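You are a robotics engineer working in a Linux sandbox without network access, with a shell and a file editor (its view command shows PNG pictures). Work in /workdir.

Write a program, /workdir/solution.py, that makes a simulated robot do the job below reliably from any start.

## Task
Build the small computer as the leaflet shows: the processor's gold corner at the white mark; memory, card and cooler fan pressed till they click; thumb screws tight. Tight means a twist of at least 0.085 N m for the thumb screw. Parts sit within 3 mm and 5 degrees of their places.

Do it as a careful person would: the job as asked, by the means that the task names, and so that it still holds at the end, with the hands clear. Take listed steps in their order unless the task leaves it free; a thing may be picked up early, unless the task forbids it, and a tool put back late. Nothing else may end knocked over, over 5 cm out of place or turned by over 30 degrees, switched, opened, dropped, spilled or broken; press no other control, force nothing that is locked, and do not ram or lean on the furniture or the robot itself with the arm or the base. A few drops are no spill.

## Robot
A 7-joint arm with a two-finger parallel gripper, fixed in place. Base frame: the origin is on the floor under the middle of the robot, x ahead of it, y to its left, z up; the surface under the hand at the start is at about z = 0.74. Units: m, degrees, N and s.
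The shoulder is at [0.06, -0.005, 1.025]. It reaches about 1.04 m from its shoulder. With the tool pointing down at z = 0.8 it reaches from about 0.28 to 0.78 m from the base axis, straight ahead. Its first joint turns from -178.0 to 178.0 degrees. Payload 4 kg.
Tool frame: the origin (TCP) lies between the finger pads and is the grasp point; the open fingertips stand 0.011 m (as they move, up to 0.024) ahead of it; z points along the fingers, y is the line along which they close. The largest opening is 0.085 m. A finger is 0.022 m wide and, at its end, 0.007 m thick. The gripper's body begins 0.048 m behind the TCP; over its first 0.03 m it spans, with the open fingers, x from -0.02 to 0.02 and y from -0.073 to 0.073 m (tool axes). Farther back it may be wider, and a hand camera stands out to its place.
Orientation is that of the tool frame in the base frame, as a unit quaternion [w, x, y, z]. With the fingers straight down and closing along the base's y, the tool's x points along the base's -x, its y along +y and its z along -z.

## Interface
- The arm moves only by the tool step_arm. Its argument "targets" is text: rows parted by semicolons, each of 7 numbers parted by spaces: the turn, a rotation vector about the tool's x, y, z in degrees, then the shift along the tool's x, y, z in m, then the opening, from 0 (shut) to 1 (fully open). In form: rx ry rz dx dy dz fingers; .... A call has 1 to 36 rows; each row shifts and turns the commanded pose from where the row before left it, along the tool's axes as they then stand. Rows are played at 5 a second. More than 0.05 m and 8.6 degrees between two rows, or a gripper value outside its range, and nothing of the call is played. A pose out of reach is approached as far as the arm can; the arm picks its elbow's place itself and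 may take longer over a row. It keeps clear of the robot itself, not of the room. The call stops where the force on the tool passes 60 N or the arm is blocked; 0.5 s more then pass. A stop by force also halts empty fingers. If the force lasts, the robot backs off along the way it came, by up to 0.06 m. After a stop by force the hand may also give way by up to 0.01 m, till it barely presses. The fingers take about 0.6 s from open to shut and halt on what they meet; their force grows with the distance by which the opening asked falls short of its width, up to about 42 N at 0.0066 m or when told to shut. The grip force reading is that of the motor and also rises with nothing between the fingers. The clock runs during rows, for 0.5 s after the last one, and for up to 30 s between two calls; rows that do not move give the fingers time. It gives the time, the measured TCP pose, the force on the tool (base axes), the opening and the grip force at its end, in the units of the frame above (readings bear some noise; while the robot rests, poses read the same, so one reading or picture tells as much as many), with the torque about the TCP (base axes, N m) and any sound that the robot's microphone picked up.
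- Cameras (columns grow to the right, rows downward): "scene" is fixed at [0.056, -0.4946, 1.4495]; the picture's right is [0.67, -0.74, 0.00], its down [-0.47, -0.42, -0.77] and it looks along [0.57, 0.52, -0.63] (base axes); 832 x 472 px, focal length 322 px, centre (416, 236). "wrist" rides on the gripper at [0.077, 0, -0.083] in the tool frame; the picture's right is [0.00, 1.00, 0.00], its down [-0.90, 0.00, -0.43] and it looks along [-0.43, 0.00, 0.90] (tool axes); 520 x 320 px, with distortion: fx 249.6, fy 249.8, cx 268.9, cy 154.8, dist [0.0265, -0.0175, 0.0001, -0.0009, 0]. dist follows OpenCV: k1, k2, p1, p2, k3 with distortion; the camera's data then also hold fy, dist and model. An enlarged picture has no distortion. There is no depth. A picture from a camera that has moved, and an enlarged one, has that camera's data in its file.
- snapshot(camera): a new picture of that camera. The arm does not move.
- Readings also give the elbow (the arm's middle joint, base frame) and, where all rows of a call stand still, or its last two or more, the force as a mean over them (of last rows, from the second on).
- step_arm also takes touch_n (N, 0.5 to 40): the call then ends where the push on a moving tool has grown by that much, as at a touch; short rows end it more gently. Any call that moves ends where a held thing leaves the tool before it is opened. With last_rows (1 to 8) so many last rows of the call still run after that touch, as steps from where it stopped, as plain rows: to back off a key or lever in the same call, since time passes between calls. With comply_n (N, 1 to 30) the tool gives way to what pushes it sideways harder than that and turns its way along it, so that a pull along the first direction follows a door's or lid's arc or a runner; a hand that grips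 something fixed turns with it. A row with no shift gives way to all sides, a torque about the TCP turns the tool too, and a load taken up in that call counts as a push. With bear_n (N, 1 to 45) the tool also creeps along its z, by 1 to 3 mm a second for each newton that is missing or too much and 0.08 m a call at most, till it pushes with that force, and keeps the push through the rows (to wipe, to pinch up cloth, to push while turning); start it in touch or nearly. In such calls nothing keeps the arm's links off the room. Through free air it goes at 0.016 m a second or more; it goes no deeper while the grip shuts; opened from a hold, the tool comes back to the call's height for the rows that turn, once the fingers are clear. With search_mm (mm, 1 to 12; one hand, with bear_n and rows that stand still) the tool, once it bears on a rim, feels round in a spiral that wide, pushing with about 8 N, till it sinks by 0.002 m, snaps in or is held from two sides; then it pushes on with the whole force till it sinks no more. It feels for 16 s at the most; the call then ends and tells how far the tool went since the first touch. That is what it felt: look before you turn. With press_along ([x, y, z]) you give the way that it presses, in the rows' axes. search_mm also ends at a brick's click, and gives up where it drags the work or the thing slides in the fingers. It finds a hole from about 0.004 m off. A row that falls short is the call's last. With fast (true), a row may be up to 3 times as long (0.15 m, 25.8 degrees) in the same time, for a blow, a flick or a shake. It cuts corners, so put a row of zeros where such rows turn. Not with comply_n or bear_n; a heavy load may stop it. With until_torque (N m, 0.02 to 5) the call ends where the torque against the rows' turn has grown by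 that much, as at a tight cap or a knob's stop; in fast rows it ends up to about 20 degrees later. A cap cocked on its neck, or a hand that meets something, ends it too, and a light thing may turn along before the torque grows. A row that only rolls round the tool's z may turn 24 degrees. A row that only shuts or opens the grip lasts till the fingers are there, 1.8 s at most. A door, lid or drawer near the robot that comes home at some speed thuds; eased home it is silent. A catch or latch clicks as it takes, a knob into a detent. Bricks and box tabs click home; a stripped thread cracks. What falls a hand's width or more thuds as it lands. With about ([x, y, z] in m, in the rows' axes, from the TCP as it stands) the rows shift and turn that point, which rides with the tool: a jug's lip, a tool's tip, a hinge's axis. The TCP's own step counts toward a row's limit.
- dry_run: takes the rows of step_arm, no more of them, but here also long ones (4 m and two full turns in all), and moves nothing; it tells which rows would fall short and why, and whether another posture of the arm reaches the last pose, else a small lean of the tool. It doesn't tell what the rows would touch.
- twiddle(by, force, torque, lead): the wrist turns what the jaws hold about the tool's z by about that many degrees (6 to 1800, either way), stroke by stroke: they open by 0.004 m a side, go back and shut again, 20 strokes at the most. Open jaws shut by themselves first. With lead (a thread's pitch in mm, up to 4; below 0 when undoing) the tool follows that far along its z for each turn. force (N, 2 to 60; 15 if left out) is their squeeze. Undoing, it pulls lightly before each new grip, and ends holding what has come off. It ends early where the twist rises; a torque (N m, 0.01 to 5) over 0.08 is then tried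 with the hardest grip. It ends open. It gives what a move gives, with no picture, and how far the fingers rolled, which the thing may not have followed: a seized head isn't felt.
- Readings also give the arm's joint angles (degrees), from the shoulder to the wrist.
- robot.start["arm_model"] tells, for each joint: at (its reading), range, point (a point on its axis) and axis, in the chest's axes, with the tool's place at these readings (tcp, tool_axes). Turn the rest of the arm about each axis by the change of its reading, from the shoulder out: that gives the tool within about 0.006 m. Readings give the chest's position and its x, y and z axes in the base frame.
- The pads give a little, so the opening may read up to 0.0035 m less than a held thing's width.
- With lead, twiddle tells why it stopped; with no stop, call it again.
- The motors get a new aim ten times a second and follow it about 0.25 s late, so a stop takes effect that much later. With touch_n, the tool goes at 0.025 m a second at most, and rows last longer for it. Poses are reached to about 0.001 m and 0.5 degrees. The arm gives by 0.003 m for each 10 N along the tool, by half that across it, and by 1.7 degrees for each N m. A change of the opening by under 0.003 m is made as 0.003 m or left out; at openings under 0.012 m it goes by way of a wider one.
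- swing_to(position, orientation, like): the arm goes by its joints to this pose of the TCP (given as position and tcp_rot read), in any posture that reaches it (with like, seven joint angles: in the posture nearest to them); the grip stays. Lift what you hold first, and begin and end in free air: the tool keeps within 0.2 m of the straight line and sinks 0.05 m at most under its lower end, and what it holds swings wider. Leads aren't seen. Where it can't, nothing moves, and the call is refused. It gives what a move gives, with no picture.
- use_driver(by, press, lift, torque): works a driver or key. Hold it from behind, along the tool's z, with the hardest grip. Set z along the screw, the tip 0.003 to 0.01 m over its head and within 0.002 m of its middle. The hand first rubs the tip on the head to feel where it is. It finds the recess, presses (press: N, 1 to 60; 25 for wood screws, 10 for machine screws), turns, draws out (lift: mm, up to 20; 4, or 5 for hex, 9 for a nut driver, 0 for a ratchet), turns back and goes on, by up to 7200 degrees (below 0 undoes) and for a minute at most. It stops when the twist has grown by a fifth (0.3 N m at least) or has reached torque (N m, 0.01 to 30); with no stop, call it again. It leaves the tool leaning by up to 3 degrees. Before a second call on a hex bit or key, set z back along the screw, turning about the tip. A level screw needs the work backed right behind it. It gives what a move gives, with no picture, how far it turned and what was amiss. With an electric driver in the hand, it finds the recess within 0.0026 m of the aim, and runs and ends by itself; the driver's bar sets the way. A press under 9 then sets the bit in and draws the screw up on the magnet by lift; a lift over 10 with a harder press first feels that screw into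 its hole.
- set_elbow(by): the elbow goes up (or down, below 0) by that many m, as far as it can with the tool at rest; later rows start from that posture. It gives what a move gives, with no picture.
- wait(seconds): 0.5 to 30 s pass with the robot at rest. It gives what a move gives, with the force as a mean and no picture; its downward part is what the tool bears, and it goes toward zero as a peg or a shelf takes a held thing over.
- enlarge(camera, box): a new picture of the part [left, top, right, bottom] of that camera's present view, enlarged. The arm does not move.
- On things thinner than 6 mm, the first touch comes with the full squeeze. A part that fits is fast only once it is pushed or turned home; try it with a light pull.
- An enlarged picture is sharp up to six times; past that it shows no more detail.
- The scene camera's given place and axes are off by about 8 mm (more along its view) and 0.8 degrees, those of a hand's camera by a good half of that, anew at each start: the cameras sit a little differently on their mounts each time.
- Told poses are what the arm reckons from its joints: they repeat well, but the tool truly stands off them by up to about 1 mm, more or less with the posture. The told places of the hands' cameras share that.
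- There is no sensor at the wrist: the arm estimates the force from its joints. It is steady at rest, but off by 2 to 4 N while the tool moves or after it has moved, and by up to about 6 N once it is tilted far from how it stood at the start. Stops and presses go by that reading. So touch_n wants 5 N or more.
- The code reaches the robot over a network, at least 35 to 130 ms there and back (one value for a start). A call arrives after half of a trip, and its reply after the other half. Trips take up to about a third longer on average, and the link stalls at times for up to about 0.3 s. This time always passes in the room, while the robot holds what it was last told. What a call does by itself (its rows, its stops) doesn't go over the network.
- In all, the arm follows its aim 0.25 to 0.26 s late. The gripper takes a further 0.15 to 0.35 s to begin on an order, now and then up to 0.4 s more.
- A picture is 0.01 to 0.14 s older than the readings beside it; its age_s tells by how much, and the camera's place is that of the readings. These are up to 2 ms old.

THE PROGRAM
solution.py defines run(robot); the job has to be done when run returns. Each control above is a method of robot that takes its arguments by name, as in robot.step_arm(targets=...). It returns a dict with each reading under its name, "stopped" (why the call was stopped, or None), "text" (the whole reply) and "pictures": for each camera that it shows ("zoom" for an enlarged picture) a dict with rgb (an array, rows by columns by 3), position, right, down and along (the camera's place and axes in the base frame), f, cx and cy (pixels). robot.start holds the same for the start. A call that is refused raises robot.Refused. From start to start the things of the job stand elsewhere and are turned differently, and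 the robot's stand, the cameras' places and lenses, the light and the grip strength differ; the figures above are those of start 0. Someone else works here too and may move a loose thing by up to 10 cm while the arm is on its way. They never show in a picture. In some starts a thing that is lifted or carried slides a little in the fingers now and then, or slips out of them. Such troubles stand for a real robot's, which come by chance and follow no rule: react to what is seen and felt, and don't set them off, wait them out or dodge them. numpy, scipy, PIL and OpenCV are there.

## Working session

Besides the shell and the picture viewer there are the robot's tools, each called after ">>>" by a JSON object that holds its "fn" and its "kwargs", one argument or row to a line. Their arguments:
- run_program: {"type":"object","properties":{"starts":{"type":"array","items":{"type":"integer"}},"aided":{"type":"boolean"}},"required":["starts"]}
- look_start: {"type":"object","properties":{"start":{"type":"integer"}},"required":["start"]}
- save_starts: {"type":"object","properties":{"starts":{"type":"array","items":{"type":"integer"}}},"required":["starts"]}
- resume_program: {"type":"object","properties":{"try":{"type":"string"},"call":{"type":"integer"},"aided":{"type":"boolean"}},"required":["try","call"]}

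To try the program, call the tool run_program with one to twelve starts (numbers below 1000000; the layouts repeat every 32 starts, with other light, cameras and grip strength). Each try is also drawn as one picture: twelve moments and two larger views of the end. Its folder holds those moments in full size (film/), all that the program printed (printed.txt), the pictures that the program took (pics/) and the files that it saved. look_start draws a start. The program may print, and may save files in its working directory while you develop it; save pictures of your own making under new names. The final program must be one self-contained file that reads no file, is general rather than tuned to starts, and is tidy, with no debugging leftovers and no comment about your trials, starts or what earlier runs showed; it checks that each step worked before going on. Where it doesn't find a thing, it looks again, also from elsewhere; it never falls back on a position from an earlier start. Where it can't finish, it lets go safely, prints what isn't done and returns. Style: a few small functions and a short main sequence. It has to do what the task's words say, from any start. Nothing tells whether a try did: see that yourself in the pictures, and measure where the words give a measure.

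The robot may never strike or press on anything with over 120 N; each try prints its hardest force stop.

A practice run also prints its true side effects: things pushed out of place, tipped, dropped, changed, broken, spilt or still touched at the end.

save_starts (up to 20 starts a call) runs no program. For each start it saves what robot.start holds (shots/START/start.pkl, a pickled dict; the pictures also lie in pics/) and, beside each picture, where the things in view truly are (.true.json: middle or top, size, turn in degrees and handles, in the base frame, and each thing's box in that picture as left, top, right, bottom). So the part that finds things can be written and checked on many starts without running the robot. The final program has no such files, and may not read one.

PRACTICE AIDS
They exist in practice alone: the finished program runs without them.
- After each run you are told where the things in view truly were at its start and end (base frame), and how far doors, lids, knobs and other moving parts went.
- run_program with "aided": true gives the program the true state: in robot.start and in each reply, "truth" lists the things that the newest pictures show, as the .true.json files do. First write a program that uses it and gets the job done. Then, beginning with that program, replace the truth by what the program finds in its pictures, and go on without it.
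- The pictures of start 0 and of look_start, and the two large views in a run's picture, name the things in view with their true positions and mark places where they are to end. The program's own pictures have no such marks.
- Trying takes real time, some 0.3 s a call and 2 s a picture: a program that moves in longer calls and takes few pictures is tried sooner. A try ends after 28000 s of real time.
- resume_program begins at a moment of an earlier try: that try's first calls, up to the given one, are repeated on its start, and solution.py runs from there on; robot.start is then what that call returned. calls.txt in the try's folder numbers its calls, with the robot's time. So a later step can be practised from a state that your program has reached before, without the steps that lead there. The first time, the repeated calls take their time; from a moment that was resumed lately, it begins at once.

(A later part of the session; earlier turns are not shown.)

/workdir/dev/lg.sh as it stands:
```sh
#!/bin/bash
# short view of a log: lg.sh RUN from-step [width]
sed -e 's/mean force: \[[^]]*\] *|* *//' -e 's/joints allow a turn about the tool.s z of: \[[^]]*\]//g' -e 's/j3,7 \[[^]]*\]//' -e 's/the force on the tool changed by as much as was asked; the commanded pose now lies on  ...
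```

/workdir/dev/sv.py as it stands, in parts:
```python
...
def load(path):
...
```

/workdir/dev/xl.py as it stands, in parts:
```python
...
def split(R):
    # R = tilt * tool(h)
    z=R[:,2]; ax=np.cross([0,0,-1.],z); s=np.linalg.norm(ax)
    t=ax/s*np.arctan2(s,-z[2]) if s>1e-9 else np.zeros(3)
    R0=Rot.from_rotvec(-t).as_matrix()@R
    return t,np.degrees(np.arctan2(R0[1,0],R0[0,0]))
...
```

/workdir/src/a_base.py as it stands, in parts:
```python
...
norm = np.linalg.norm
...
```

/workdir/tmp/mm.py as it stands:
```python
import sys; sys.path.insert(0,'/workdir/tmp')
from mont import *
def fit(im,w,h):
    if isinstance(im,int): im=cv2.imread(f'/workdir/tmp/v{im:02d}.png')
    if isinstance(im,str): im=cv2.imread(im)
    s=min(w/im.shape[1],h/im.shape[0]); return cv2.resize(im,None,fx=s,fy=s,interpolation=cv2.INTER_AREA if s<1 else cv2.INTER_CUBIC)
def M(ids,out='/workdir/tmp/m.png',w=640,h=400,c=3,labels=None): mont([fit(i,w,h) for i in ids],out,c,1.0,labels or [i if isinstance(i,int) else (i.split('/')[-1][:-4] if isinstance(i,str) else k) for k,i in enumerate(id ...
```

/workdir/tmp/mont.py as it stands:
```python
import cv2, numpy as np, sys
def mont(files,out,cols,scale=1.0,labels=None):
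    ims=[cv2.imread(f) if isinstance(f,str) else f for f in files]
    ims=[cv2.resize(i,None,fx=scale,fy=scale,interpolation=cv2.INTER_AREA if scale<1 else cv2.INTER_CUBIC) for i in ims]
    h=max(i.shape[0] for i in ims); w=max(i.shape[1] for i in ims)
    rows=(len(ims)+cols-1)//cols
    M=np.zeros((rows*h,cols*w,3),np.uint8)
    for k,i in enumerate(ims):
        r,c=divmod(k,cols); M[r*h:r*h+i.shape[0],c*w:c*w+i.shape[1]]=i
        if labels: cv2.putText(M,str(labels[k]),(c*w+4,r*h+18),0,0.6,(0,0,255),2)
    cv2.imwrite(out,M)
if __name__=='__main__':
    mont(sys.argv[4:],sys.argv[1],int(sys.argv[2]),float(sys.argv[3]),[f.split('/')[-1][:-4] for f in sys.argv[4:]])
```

```bash
cd /workdir && grep -h -e KEYS -e keys runs/015_start1/log.txt | head -2 | cut -c1-400; dev/lg.sh 015_start1 5 170 | grep -v -e inspect -e 'grip<pick' -e felt -e KEYS -e 'measure_case'; dev/lg.sh 015_start15 7 200 | tail -4; grep 'go<move' runs/015_start15/log.txt | tail -1 | cut -c1-500;  grep 'go<move' runs/015_start5/log.txt | tail -1 | cut -c1-500
```

```text
keys ['stopped', 'text', 'time', 'position', 'tcp_rot', 'wrist_force', 'moment', 'gripper_width', 'grasp_force', 'joint angles', 'elbow', 'chest position', 'chest axes', 'truth', 'pictures', 'arm_model']
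KEYS ['stopped', 'text', 'time', 'position', 'tcp_rot', 'wrist_force', 'mean force', 'moment', 'gripper_width', 'grasp_force', 'joint angles', 'elbow', "joints allow a turn about the tool's z of", 'chest position', 'chest axes', 'heard', 'truth', 'pictures']
== step 5 cooler fan after call 125
 colour_errors [1.]
 plan [ 0 0 25.39 0. 0 0. 180. ] (50, 62, 90)
 fit#63 approach d [ 0.61 -0.02 -0.33 0 0. 0.05] m 0.86
 fit#64 measure_held d [-0.03 0.01 0. 0 0. 0. ] m 0.52
 fit#65 measure_held d [ 2.33 -0.33 -0.93 0 2.32 0 ] m 0.33
 c150 252s shift<place 10 {'touch_n': 7} [378.2 465.1 819.5] F [1.0, 0.1, 4.8] w 50.0 g 42.7 
depth [-0.86 -0.44 0.7 0.32 0.01 0.02]
 c151 253s shift<press<place 5 [378.4 465.2 819.4] F [-1.0, -0.9, 9.7] w 50.0 g 42.7 
 c152 255s shift<press<place 5 [378.2 465.1 819.3] F [-0.6, -1.1, 12.6] w 50.0 g 42.9 
 c153 256s shift<press<place 5 [378.2 465.3 819.2] F [-1.3, -2.4, 17.5] w 50.0 g 43.3 
 c154 258s shift<press<place 5 [378.2 465.2 819.1] F [-2.4, -3.0, 22.1] w 50.0 g 42.7 
 c155 259s shift<press<place 5 [378.1 465.2 819.1] F [-1.9, -3.1, 25.0] w 50.0 g 42.9 
 c156 261s shift<press<place 5 [378. 465. 818.1] F [-2.5, -4.4, 27.9] w 50.0 g 43.1 | heard: snap
pressed [-0.78 -0.56 -0.7 0.2 0.31 0.13] True
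 c157 262s shift<place 4 [378. 464.9 818.2] F [-0.2, -0.4, 14.7] w 50.0 g 43.0 
result [-0.52 -0.37 -0.36 -0.09 0.71 0.12] 0.86
== step 6 card after call 162
 colour_errors [0.06 0.62]
 plan [0 0. 57.84 0 0 0 90. ] (1.5, 13.5, 0)
 fit#71 approach d [ 0.01 -0.38 0.1 0 0. 0.02] m 0.66
 fit#72 measure_held d [ 0.32 0.03 0 0 0. 0 ] m 0.66
 fit#73 measure_held d [ 0.79 0.01 -1.64 0 0.49 0. ] m 0.69
 c185 307s shift<place 12 {'touch_n': 7} [332.3 534.5 824.2] F [0.1, 0.2, 0.1] w 1.3 g 35.7 STOP stopped in row 7: TOUCH 
depth [-0.06 0.04 8.62 -0.11 -0.23 0.2 ]
 c186 314s place 4 {'bear_n': 9, 'search_mm': 3} [335.8 535.4 818.6] F [-0.3, 1.1, 1.5] w 1.3 g 35.8 STOP stopped in row 4: it sank and bears again, or is held from two s
searched [ 0.55 3.67 3.03 0.42 1.04 -0.52]
 c187 316s shift<press<place 5 [335.6 535.7 818.5] F [-0.8, 0.3, 5.5] w 1.3 g 35.6 
 c188 317s shift<press<place 5 [335.5 535.9 818.5] F [-1.1, -0.7, 8.5] w 1.3 g 35.4 
 c189 319s shift<press<place 5 [335.6 535.8 818.4] F [-2.0, -1.1, 12.7] w 1.3 g 35.6 
 c190 321s shift<press<place 5 [335.6 535.8 818.4] F [-2.4, -2.1, 15.7] w 1.3 g 35.6 
 c191 322s shift<press<place 5 [335.5 535.9 818.3] F [-3.0, -3.6, 20.2] w 1.3 g 35.6 
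 c192 324s shift<press<place 5 [335.4 535.7 818.3] F [-3.0, -2.2, 22.1] w 1.3 g 36.0 
 c193 325s shift<press<place 5 [335.5 535.8 818.3] F [-3.6, -3.5, 26.5] w 1.3 g 34.9 
 c194 327s shift<press<place 5 [335.5 535.4 818.1] F [-3.0, -2.3, 28.2] w 1.3 g 35.2 
 c195 328s shift<press<place 5 [335.1 535.7 817.5] F [-3.5, -3.4, 31.7] w 1.6 g 35.6 | heard: snap
pressed [-0.15 3.99 1.94 1.04 1.03 -0.52] True
 c196 330s shift<place 4 [335.1 535.6 817.5] F [-1.8, 0.7, 19.6] w 1.3 g 35.8 
result [ 0.14 1.61 0. -0.47 -0.21 -0.47] 0.71
== step 7 memory after call 201
 colour_errors [0.05 0.75]
 plan [ 0. 0. 41.95 0 0. 0 0. ] (5, 17, 0)
 fit#79 approach d [-0.63 0.16 0.06 0. 0 -0.02] m 0.83
 fit#80 measure_held d [ 1.24 -0.41 0 0. 0 0 ] m 0.48
 fit#81 measure_held d [-4.44 -0.47 1.34 0. 2.07 0 ] m 0.47
 c221 375s shift<place 15 {'touch_n': 7} [332.4 431.2 811.4] F [-0.1, -0.1, 1.8] w 4.9 g 39.8 STOP stopped in row 9: TOUCH 
depth [ 0.38 0.59 9.85 0.19 -0.02 -0.02]
 c222 381s place 4 {'bear_n': 9, 'search_mm': 3} [328.6 427.9 800.2] F [0.0, 2.2, 0.7] w 4.9 g 40.2 STOP stopped in row 4: it sank and bears again, or is held from two si
searched [-0.1 -4.58 -1.35 0. 0.15 0.34]
 c223 383s shift<press<place 5 [329.2 428.5 800. ] F [-1.1, -0.5, 5.3] w 4.9 g 39.9 
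 c224 384s shift<press<place 5 [329.3 428.5 800. ] F [-0.7, -0.1, 7.3] w 4.9 g 40.0 
 c225 386s shift<press<place 5 [329.3 428.5 800. ] F [-1.9, -1.4, 13.2] w 4.9 g 40.1 
 c226 388s shift<press<place 5 [329.3 428.5 800. ] F [-2.9, -3.1, 18.6] w 4.9 g 39.6 
 c227 389s shift<press<place 5 [329.3 428.5 800. ] F [-2.3, -3.5, 21.8] w 4.9 g 39.7 
 c228 391s shift<press<place 5 [329.2 428.5 799.9] F [-3.6, -3.6, 26.9] w 4.9 g 39.9 
 c229 392s shift<press<place 5 [329.2 428.4 799.9] F [-3.2, -4.4, 31.8] w 4.9 g 39.6 
 c230 394s shift<press<place 5 [329.2 428.4 799.9] F [-3.8, -5.5, 35.4] w 4.9 g 39.8 
 c231 395s shift<press<place 5 [329.1 428.5 798.3] F [-2.6, -4.2, 37.7] w 4.9 g 39.5 
 c232 397s shift<press<place 5 [329. 428.4 795.7] F [-3.6, -3.3, 37.7] w 4.9 g 39.9 
 c233 399s shift<press<place 5 [328.8 428.3 793.3] F [-3.2, -2.4, 38.2] w 4.9 g 40.1 
 c234 400s shift<press<place 5 [329.1 428.3 790.3] F [-2.8, -2.3, 37.9] w 4.9 g 39.8 
pressed [ -0.27 -3.15 -11.25 1.1 0.48 0.34] False
 c235 402s shift<place 5 [329. 428.3 790.2] F [0.7, 3.6, 17.2] w 4.9 g 39.0 
result [ 1.25 -1.62 -1.98 -0.59 -0.19 0.11] 0.79
== step 8 memory after call 240
 c242 416s set_elbow 1 {'by': 0.2} [ 386.4 15.2 1045.8] F [-0.3, 2.3, -0.8] w 84.8 g 0.2 out of reach, approached as far as the arm can: row 1
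 colour_errors [0.06 0.5 ]
 plan [ 0. 0. 44.95 0 0. 0 0. ] (5, 17, 0)
 fit#87 approach d [-0.31 0.1 -0.3 0. 0. -0.05] m 0.92
 fit#88 measure_held d [ 0.5 0.03 0. 0. 0 0 ] m 0.6
 fit#89 measure_held d [ 0.29 -0.25 3.76 0. -2.92 0 ] m 0.67
 c267 484s shift<place 15 {'touch_n': 7} [317.4 416.2 814.1] F [0.3, 0.8, 1.7] w 4.9 g 39.3 STOP stopped in row 14: TOUCH 
depth [-0.61 0.95 6.07 0.17 0.44 -0.12]
 c268 491s place 4 {'bear_n': 9, 'search_mm': 3} [321.1 418.2 801.8] F [0.2, 0.5, 1.0] w 4.9 g 40.1 STOP stopped in row 4: it sank and bears again, or is held from two si
searched [ 1.32 4.95 -6.23 0.14 -0.44 0.6 ]
 c269 493s shift<press<place 5 [321.4 419.1 801.7] F [0.0, -0.8, 5.8] w 4.9 g 40.0 
 c270 495s shift<press<place 5 [321.5 419.2 801.7] F [0.0, -1.3, 9.6] w 4.9 g 39.6 
 c271 496s shift<press<place 5 [321.6 419.2 801.7] F [-0.9, -2.6, 15.4] w 4.9 g 40.0 
 c272 498s shift<press<place 5 [321.6 419.3 801.7] F [-1.8, -4.0, 21.1] w 4.9 g 39.5 
 c273 499s shift<press<place 5 [321.7 419.4 801.7] F [-3.0, -3.8, 24.6] w 4.9 g 39.9 
 c274 501s shift<press<place 5 [321.7 419.3 801.6] F [-2.8, -4.8, 29.8] w 4.9 g 39.8 
 c275 502s shift<press<place 5 [321.6 419.3 801.6] F [-3.2, -4.5, 34.7] w 4.9 g 40.0 
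 c276 504s shift<press<place 5 [321.6 419.3 801.2] F [-3.5, -5.2, 37.6] w 4.9 g 39.8 
 c277 506s shift<press<place 5 [321.8 419.1 798.9] F [-3.2, -3.1, 37.6] w 4.9 g 39.8 
 c278 507s shift<press<place 5 [321.3 419.2 795.8] F [-3.5, -3.5, 37.7] w 4.9 g 39.5 
 c279 509s shift<press<place 5 [321.4 419.2 793.8] F [-1.9, -2.5, 38.7] w 4.9 g 39.8 
 c280 510s shift<press<place 5 [321.4 419.1 791.5] F [-2.1, -1.9, 38.0] w 4.9 g 40.0 
pressed [ 0.65 6.62 -16.52 1.13 -0.15 0.77] False
 c281 512s shift<place 5 [321.4 419. 791.5] F [0.8, 2.6, 20.5] w 4.9 g 39.5 
result [ 1.27 1.35 -3.95 0.23 -0.92 0.27] 0.08
== step 9 power unit after call 286
 colour_errors [0.15 0.79]
 plan [0 0. 38.17 0 0 0 90. ] (56, 68, 0)
 fit#95 approach d [ 0.32 -0.83 -0.31 0. 0. 0. ] m 0.87
 fit#96 measure_held d [-0.81 -0.12 0 0. 0. 0 ] m 0.68
 fit#97 measure_held d [-0.3 -0.08 -0.71 0. 0.5 0 ] m 0.82
 c311 566s shift<place 16 {'touch_n': 7} [498.7 337.4 786.2] F [-0.4, 0.4, -4.8] w 56.0 g 42.5 
depth [-0.16 -0.23 -0.93 -0.21 0.11 -0.06]
result [-0.04 0.53 -0.59 -0.08 0.21 0.05] 0.87
== step 10 cage after call 316
 colour_errors [0.21 0.28]
 plan [0 0. 46.71 0 0 0 90. ] (42, 54, 0)
 fit#103 approach d [ 0.45 -0.38 -0.64 0. 0. -0.04] m 0.61
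 fit#104 measure_held d [-0.1 -0.03 0 0 0. 0. ] m 0.56
 fit#105 measure_held d [ 0.47 -0.07 0.32 0 2.32 0. ] m 0.53
 c339 611s shift<place 13 {'touch_n': 7} [460.8 396.4 802.2] F [0.0, 0.4, -1.6] w 41.9 g 42.4 
depth [-0.42 -0.65 -1.36 -0.07 0.04 0.06]
result [-0.63 0.18 -1.18 0.7 0.05 0.04] 0.7
== step 11 thumb screw after call 344
 colour_errors [1.]
 plan [0 0. 45.96 0 0 0 90. ] (14, 26, 0)
 fit#110 approach d [-0.07 -0.04 0.13 0. 0 0. ] m 0.72
 fit#111 measure_held d [ 0.33 0.46 0 0 0. 0 ] m 0.42
 fit#112 measure_held d [ 2.11 0.56 -1.97 0 -0.91 0 ] m 0.44
 c370 658s shift<place 12 {'touch_n': 7} [406.2 341.2 800.8] F [-0.5, 0.6, 0.1] w 14.0 g 43.0 STOP stopped in row 10: TOUCH 
depth [ 0.96 0.22 3.58 0.33 -0.17 -0.41]
 c371 721s twiddle 1 {'by': 1800, 'force': 15, 'torque': 0.1, 'lead': 1.0} [406.4 341.8 799. ] F [-1.4, 0.5, -0.8] w 21.6 g 0.0 fingers rolled: 930.0 | strokes: 6
 c372 792s twiddle 1 {'by': 1800, 'force': 15, 'torque': 0.1, 'lead': 1.0} [406.4 341.8 797.4] F [-0.4, -0.5, -1.1] w 21.2 g 0.1 fingers rolled: 900.0 | strokes: 6
 c373 831s twiddle 1 {'by': 1800, 'force': 15, 'torque': 0.1, 'lead': 1.0} [406.4 341.7 797.3] F [0.1, -0.6, -0.2] w 20.3 g 0.1 STOP the twist at the wrist rose to the to
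turned [ 0.53 -0.24 0.08 0.82 -0.09 -135.47]
result [-0.11 0.1 -1.23 -0.25 -0.02 0.27] 0.73
== step 12 case fan after call 378
 colour_errors [1. 1.]
 plan [ 4.89 0 67.2 0. 20. 0. 180. ] (15, 27, 0)
 fit#118 approach d [ 0.54 0.17 -0.19 0 0. -0.02] m 0.94
 fit#119 measure_held d [ 0.46 -0.11 0. 0 0. 0 ] m 0.83
 fit#120 measure_held d [ 0.71 -0.09 -0.91 0. 2.05 0 ] m 0.84
 c396 880s shift<place 27 {'touch_n': 7} [382.3 309.8 815. ] F [-1.2, -0.5, 5.0] w 14.8 g 42.8 
depth [-0.32 0.06 -0.62 -0.18 0.13 0.21]
result [ 0.26 0.35 -0.48 -0.01 -0.08 0.08] 0.93
== step 13 drive after call 401
 colour_errors [0.09 0.89]
 plan [0 0. 77. 0 0 0 90.] (9.5, 14.5, 0)
 fit#126 approach d [ 0.04 -0.4 -0.27 0 0. 0.28] m 0.81
 fit#127 measure_held d [ 0.61 0.13 0. 0 0 0. ] m 0.67
 fit#128 measure_held d [-0.25 -0.04 2.13 0. -1.53 0. ] m 0.75
 c417 921s shift<place 36 {'touch_n': 7} [451.4 403.9 875.1] F [-1.6, -0.3, -1.0] w 9.5 g 42.8 STOP stopped in row 11: TOUCH 
depth [ 0.1 -0.6 37.94 0.03 0.07 0. ]
 c418 926s place 4 {'bear_n': 9, 'search_mm': 3} [452.3 404.7 835.6] F [-0.6, 0.1, 1.3] w 9.5 g 43.0 STOP stopped in row 4: it sank and bears again, or is held from two s
searched [ 0.26 -2.63 -1.53 -1.97 0.03 0.11]
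result [-1.04 1.68 2.32 0.46 0.38 0.58] 0.76
== step 14 drive after call 423
 colour_errors [0.08 0.65]
 plan [0 0. 88. 0 0 0 90.] (9.5, 21.5, 0)
 fit#134 approach d [-0.58 -0.13 -0.35 0 0. 0.32] m 0.83
 fit#135 measure_held d [ 0.36 -0.06 0. 0 0 0 ] m 0.65
 fit#136 measure_held d [-1.68 -0.19 5.09 0 -3.3 0. ] m 0.8
 c447 986s shift<place 36 {'touch_n': 7} [470.2 388.5 885.5] F [-0.8, 0.7, -0.1] w 9.5 g 43.0 STOP stopped in row 14: TOUCH 
depth [-0.07 1.1 34.32 0.4 0.05 0.04]
 c448 1000s place 4 {'bear_n': 9, 'search_mm': 3} [464.8 384.2 878.9] F [-0.8, 0.4, -0.6] w 9.5 g 43.6 STOP stopped in row 4: it sank and bears again, or is held from two
searched [ 0.13 -3.01 27.83 2.14 -0.54 -0.29]
result [ 1.1 -0.94 4.72 -0.04 -0.71 -0.22] 0.75
END real 1416
TROUBLE the arm did not get where it should
 c188 335s grip 3 [ 639.8 225.8 1047.4] F [-0.9, -0.3, -0.4] w 84.7 g 0.1 
 c189 336s shift 7 [ 638.9 225.6 1052.8] F [0.2, -0.8, -0.5] w 84.7 g 0.0 out of reach, approached as far as the arm can: row 2 (row 2: joint 6 at its end (1 is at the shoulder); short by 0.008 m and 
TROUBLE the arm did not get where it should
  c190 337s go<move<travel 5  [ 640.1  226.3 1049.2] F [-0.3, -0.8, -0.6] M [-0.19, -0.22, 0.17] w 84.7 g 0.0 j3,7 [-4.0, 0.0]  out of reach, approached as far as the arm can: row 2 (row 2: joint 6 at its end (1 is at the shoulder); short by 0.008 m and 1.0 degrees) | joints allow a turn about the tool's z of: [170.0, -170.0]
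  c360 827s go<move<travel 8  [ 724.8   84.9 1021.8] F [1.8, 0.1, 0.7] M [-0.16, 0.35, 0.04] w 85.0 g 0.1 j3,7 [14.2, -14.4]  out of reach, approached as far as the arm can: row 3 (row 3: joint 4 at its end (1 is at the shoulder); short by 0.032 m and 6.0 degrees) | joints allow a turn about the tool's z of: [160.0, -190.0]
```

```bash
cd /workdir
python -c "
import sys; sys.path.insert(0,'tmp')
from mm import M
M(['runs/015_start1/fits/%03d.jpg'%k for k in (72,74,76,80,82,84,88,90,117)])
"
```

```text
(no output)
```

View /workdir/tmp/m.png

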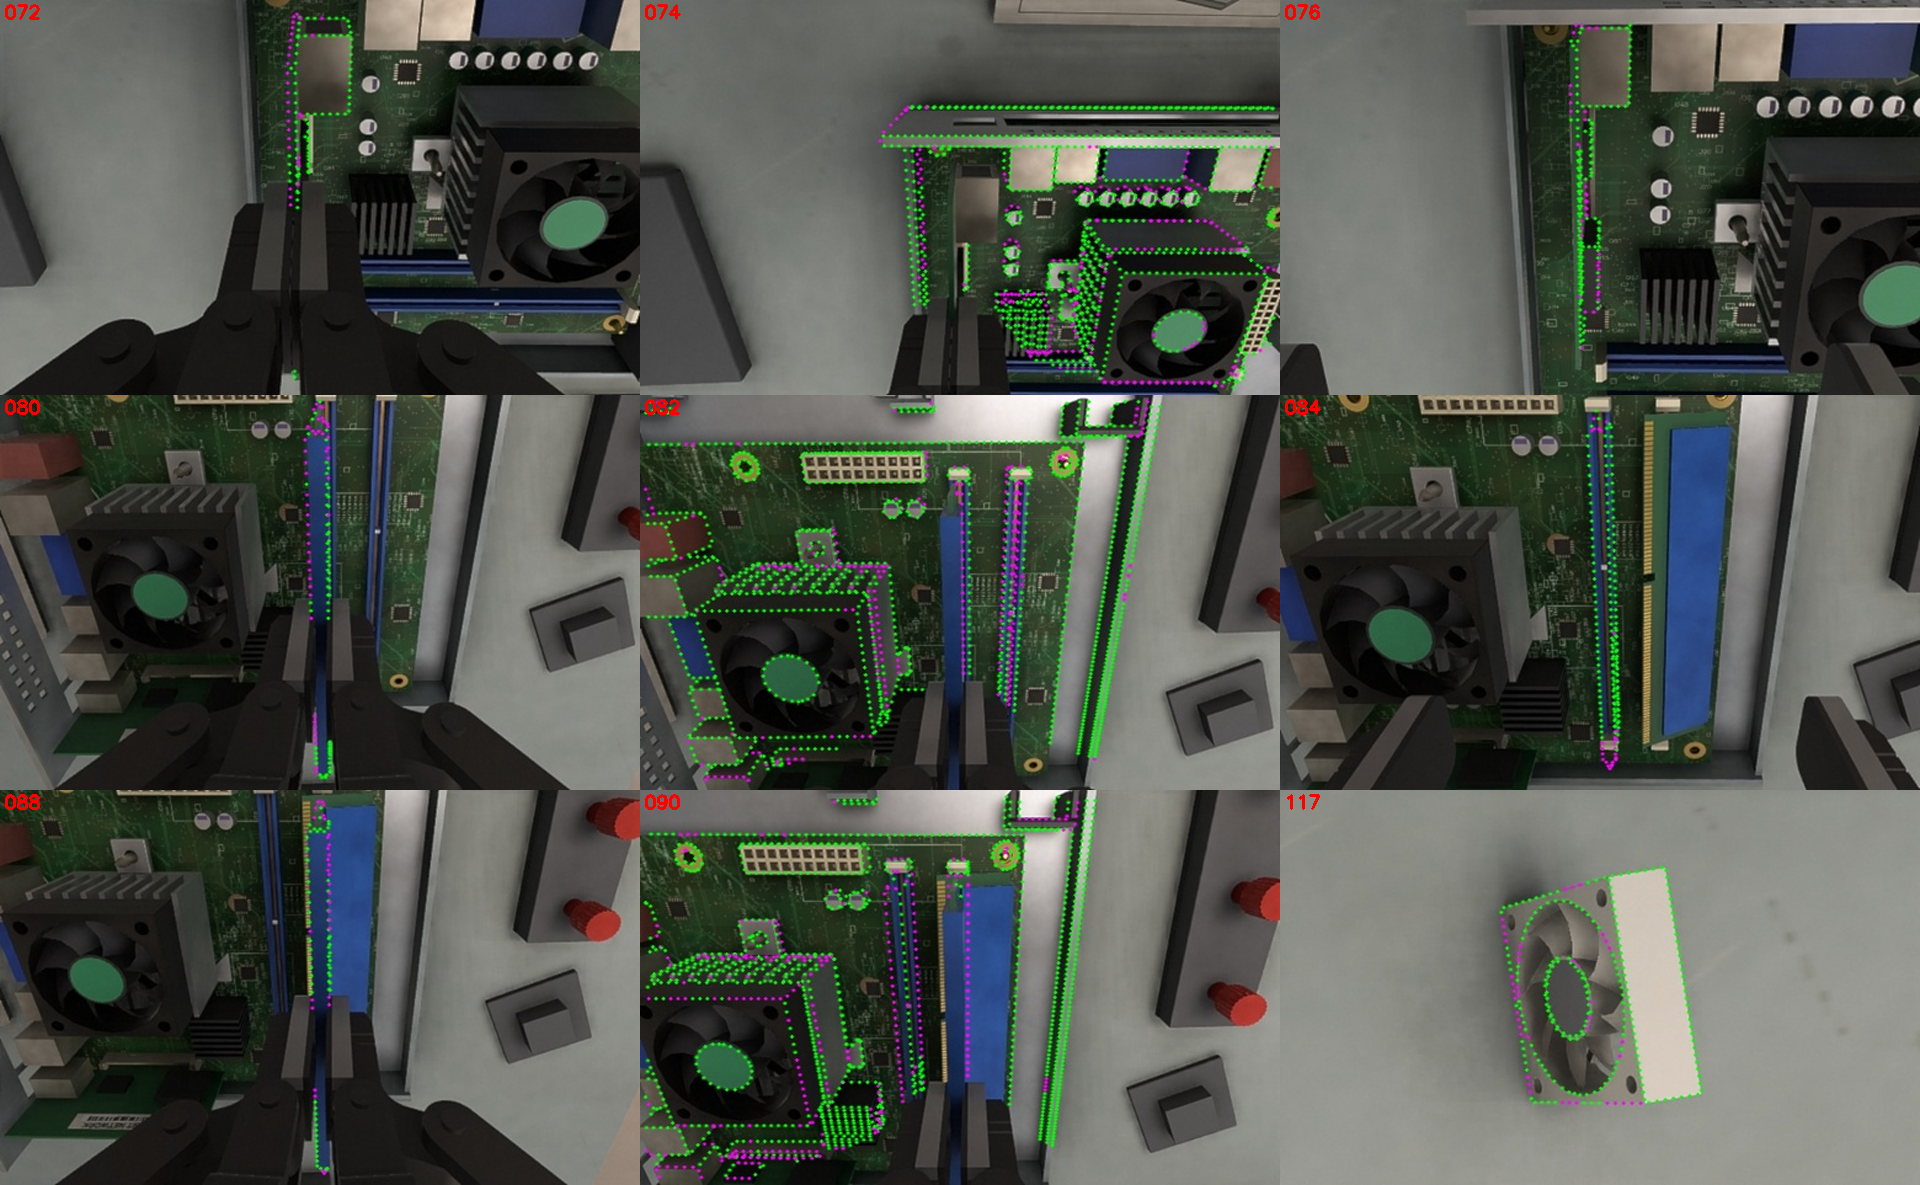

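```bash
cd /workdir && cat > dev/heldtruth.py <<'E'
# where the held part truly is in the tool frame, call by call
import pickle,re,sys,numpy as np
np.set_printoptions(suppress=True,precision=1,linewidth=200)
NAMES={'mainboard':'small mainboard','power unit':'slim power unit','memory':'blue memory module','thumb screw':'thumb screw','cooler fan':'cooler fan','processor':'new processor','cage':'twin drive cage','drive':'small hard drive','card':'network card','heatsink':'small heatsink','case fan':'white case fan'}
run=sys.argv[1]; T=pickle.load(open(f'/workdir/runs/{run}/truth.pkl','rb')); cur=None; out=[]
for l in open(f'/workdir/runs/{run}/log.txt'):
    m=re.match(r'== step (\d+) (.*) after',l)
    if m:
        if out: print(cur,*out)
        cur=m.group(2); out=[]
    m=re.match(r' *c(\d+) \S+ (\S+) .*?\[([-\d. ]+)\] F.* w ([\d.]+) g ([\d.]+)',l)
    if m and cur and float(m.group(5))>10 and 'press' not in m.group(2) and 'align' not in m.group(2):
        p=np.array(m.group(3).split(),float); c=[t for t in T.get(int(m.group(1)),[]) if t['name']==NAMES[cur]]
        if c:
            t=min(c,key=lambda t:np.linalg.norm(1000*np.array(t['centre'])-p)); d=1000*np.array(t['centre'])-p; a=np.radians(t['yaw'])
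            out.append('(%.0f %.0f %.0f t%d)'%(d[0]*np.cos(a)+d[1]*np.sin(a),-d[0]*np.sin(a)+d[1]*np.cos(a),d[2],t['tilt']))
print(cur,*out)
E
for s in 1 5 15; do echo S$s; python dev/heldtruth.py 015_start$s | cut -c1-170; done; python -c "
import sys; sys.path.insert(0,'tmp')
from mm import M
M(['runs/015_start1/fits/%03d.jpg'%k for k in (127,128,131,135,136,139,104,107,64)])
"
```

```text
S1
mainboard (38 9 -18 t0) (38 9 -18 t0) (38 9 -18 t0) (38 9 -17 t0)
processor (-1 -0 -23 t0) (-1 -0 -23 t0) (-1 0 -23 t0) (-0 0 -23 t0)
heatsink (0 0 -16 t0) (0 0 -16 t0) (1 1 -16 t0) (0 1 -16 t0)
cooler fan (-1 0 -17 t0) (-0 1 -17 t0) (-0 0 -18 t0) (-0 1 -18 t0) (-0 0 -17 t0)
card (5 1 -34 t2) (5 1 -33 t2) (6 0 -34 t0) (7 0 -33 t1) (5 1 -34 t1) (5 0 -34 t0)
memory (1 1 -27 t0) (1 0 -27 t0) (1 -0 -27 t0) (1 0 -26 t0) (1 -0 -26 t0) (1 0 -16 t1)
memory (0 0 -28 t1) (1 0 -29 t1) (1 0 -29 t1) (2 0 -29 t2) (1 -0 -28 t0) (2 0 -18 t1)
power unit (0 0 -17 t0) (0 -0 -16 t0) (0 0 -17 t1) (-0 1 -17 t0)
cage (0 -16 -23 t0) (-0 -17 -23 t0) (-0 -16 -23 t0) (-0 -16 -23 t0)
thumb screw (0 0 -32 t2) (-0 0 -32 t2) (1 0 -32 t2) (0 1 -32 t0)
case fan (-5 -0 -37 t0) (-5 0 -37 t0) (-5 0 -37 t1) (-6 -0 -37 t0)
drive (-0 0 -42 t0) (0 0 -42 t0) (-1 1 -41 t1) (-0 3 -41 t2) (0 1 -42 t0)
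drive (0 0 -52 t1) (0 0 -53 t1) (1 1 -52 t1) (0 4 -52 t5) (0 8 -51 t11)
S5
mainboard (39 8 -17 t0) (38 8 -16 t0) (39 7 -16 t1) (39 7 -17 t0)
processor (0 0 -23 t0) (0 -0 -22 t0) (1 -0 -23 t0) (0 -0 -23 t0)
heatsink (-1 -1 -16 t0) (-1 -1 -16 t0) (-1 -1 -16 t0) (-1 1 -17 t0)
cooler fan (-1 -0 -17 t0) (-1 -1 -17 t0) (-1 -0 -18 t0) (-1 -0 -17 t0) (-1 0 -17 t1)
card (5 -1 -33 t2) (6 0 -34 t2) (7 -0 -33 t0) (7 -0 -34 t0) (7 1 -33 t0)
memory (-0 -0 -27 t1) (0 -0 -26 t0) (0 0 -26 t0) (-1 0 -26 t5) (-1 -1 -25 t5) (-1 -0 -22 t0)
memory (1 -1 -29 t0) (0 -0 -29 t0) (0 -0 -30 t0) (1 -0 -29 t0) (1 -0 -29 t1) (1 -0 -14 t1)
power unit (0 -1 -16 t0) (0 -0 -17 t0) (1 -1 -16 t0) (1 -1 -16 t0) (1 -0 -17 t0)
cage (1 -28 -24 t0) (1 -27 -24 t0) (1 -27 -23 t0) (0 -27 -24 t0)
thumb screw (1 -0 -31 t2) (0 0 -31 t2) (0 -0 -30 t2) (1 -1 -32 t0)
case fan
S15
mainboard (38 7 -17 t0) (38 8 -17 t0) (38 8 -17 t0) (39 8 -17 t0)
processor (-2 0 -23 t0) (-1 0 -22 t0) (-1 -0 -22 t0) (-1 -1 -23 t0)
heatsink (-0 0 -16 t0) (0 1 -16 t0) (0 0 -16 t0) (0 0 -16 t0)
cooler fan (0 1 -17 t0) (-0 -0 -18 t0) (0 0 -18 t0) (0 1 -18 t1) (0 0 -18 t1) (1 0 -18 t0)
card (5 -0 -34 t2) (4 -0 -34 t2) (7 -0 -34 t0) (7 0 -34 t0) (6 -0 -34 t0) (6 0 -34 t0)
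memory
```

```bash
cd /workdir && ls && wc -l src/*.py dev/*.py
```

```text
build.sh
dev
pics
runs
shots
solution.py
src
start0
tmp
  100 src/a_base.py
  141 src/b_models.py
  170 src/c_vision.py
  114 src/d_detect.py
  139 src/e_motion.py
  162 src/f_bench.py
  189 src/g_steps.py
   28 dev/ba1.py
   54 dev/fp.py
   17 dev/heldtruth.py
   20 dev/m1.py
   19 dev/m10.py
   18 dev/m2.py
   16 dev/m3.py
   14 dev/m4.py
   16 dev/m5.py
   24 dev/m6.py
   15 dev/m7.py
   13 dev/m8.py
   17 dev/m9.py
   96 dev/mt.py
   36 dev/sv.py
   77 dev/wrap.py
   78 dev/xl.py
 1573 total
```

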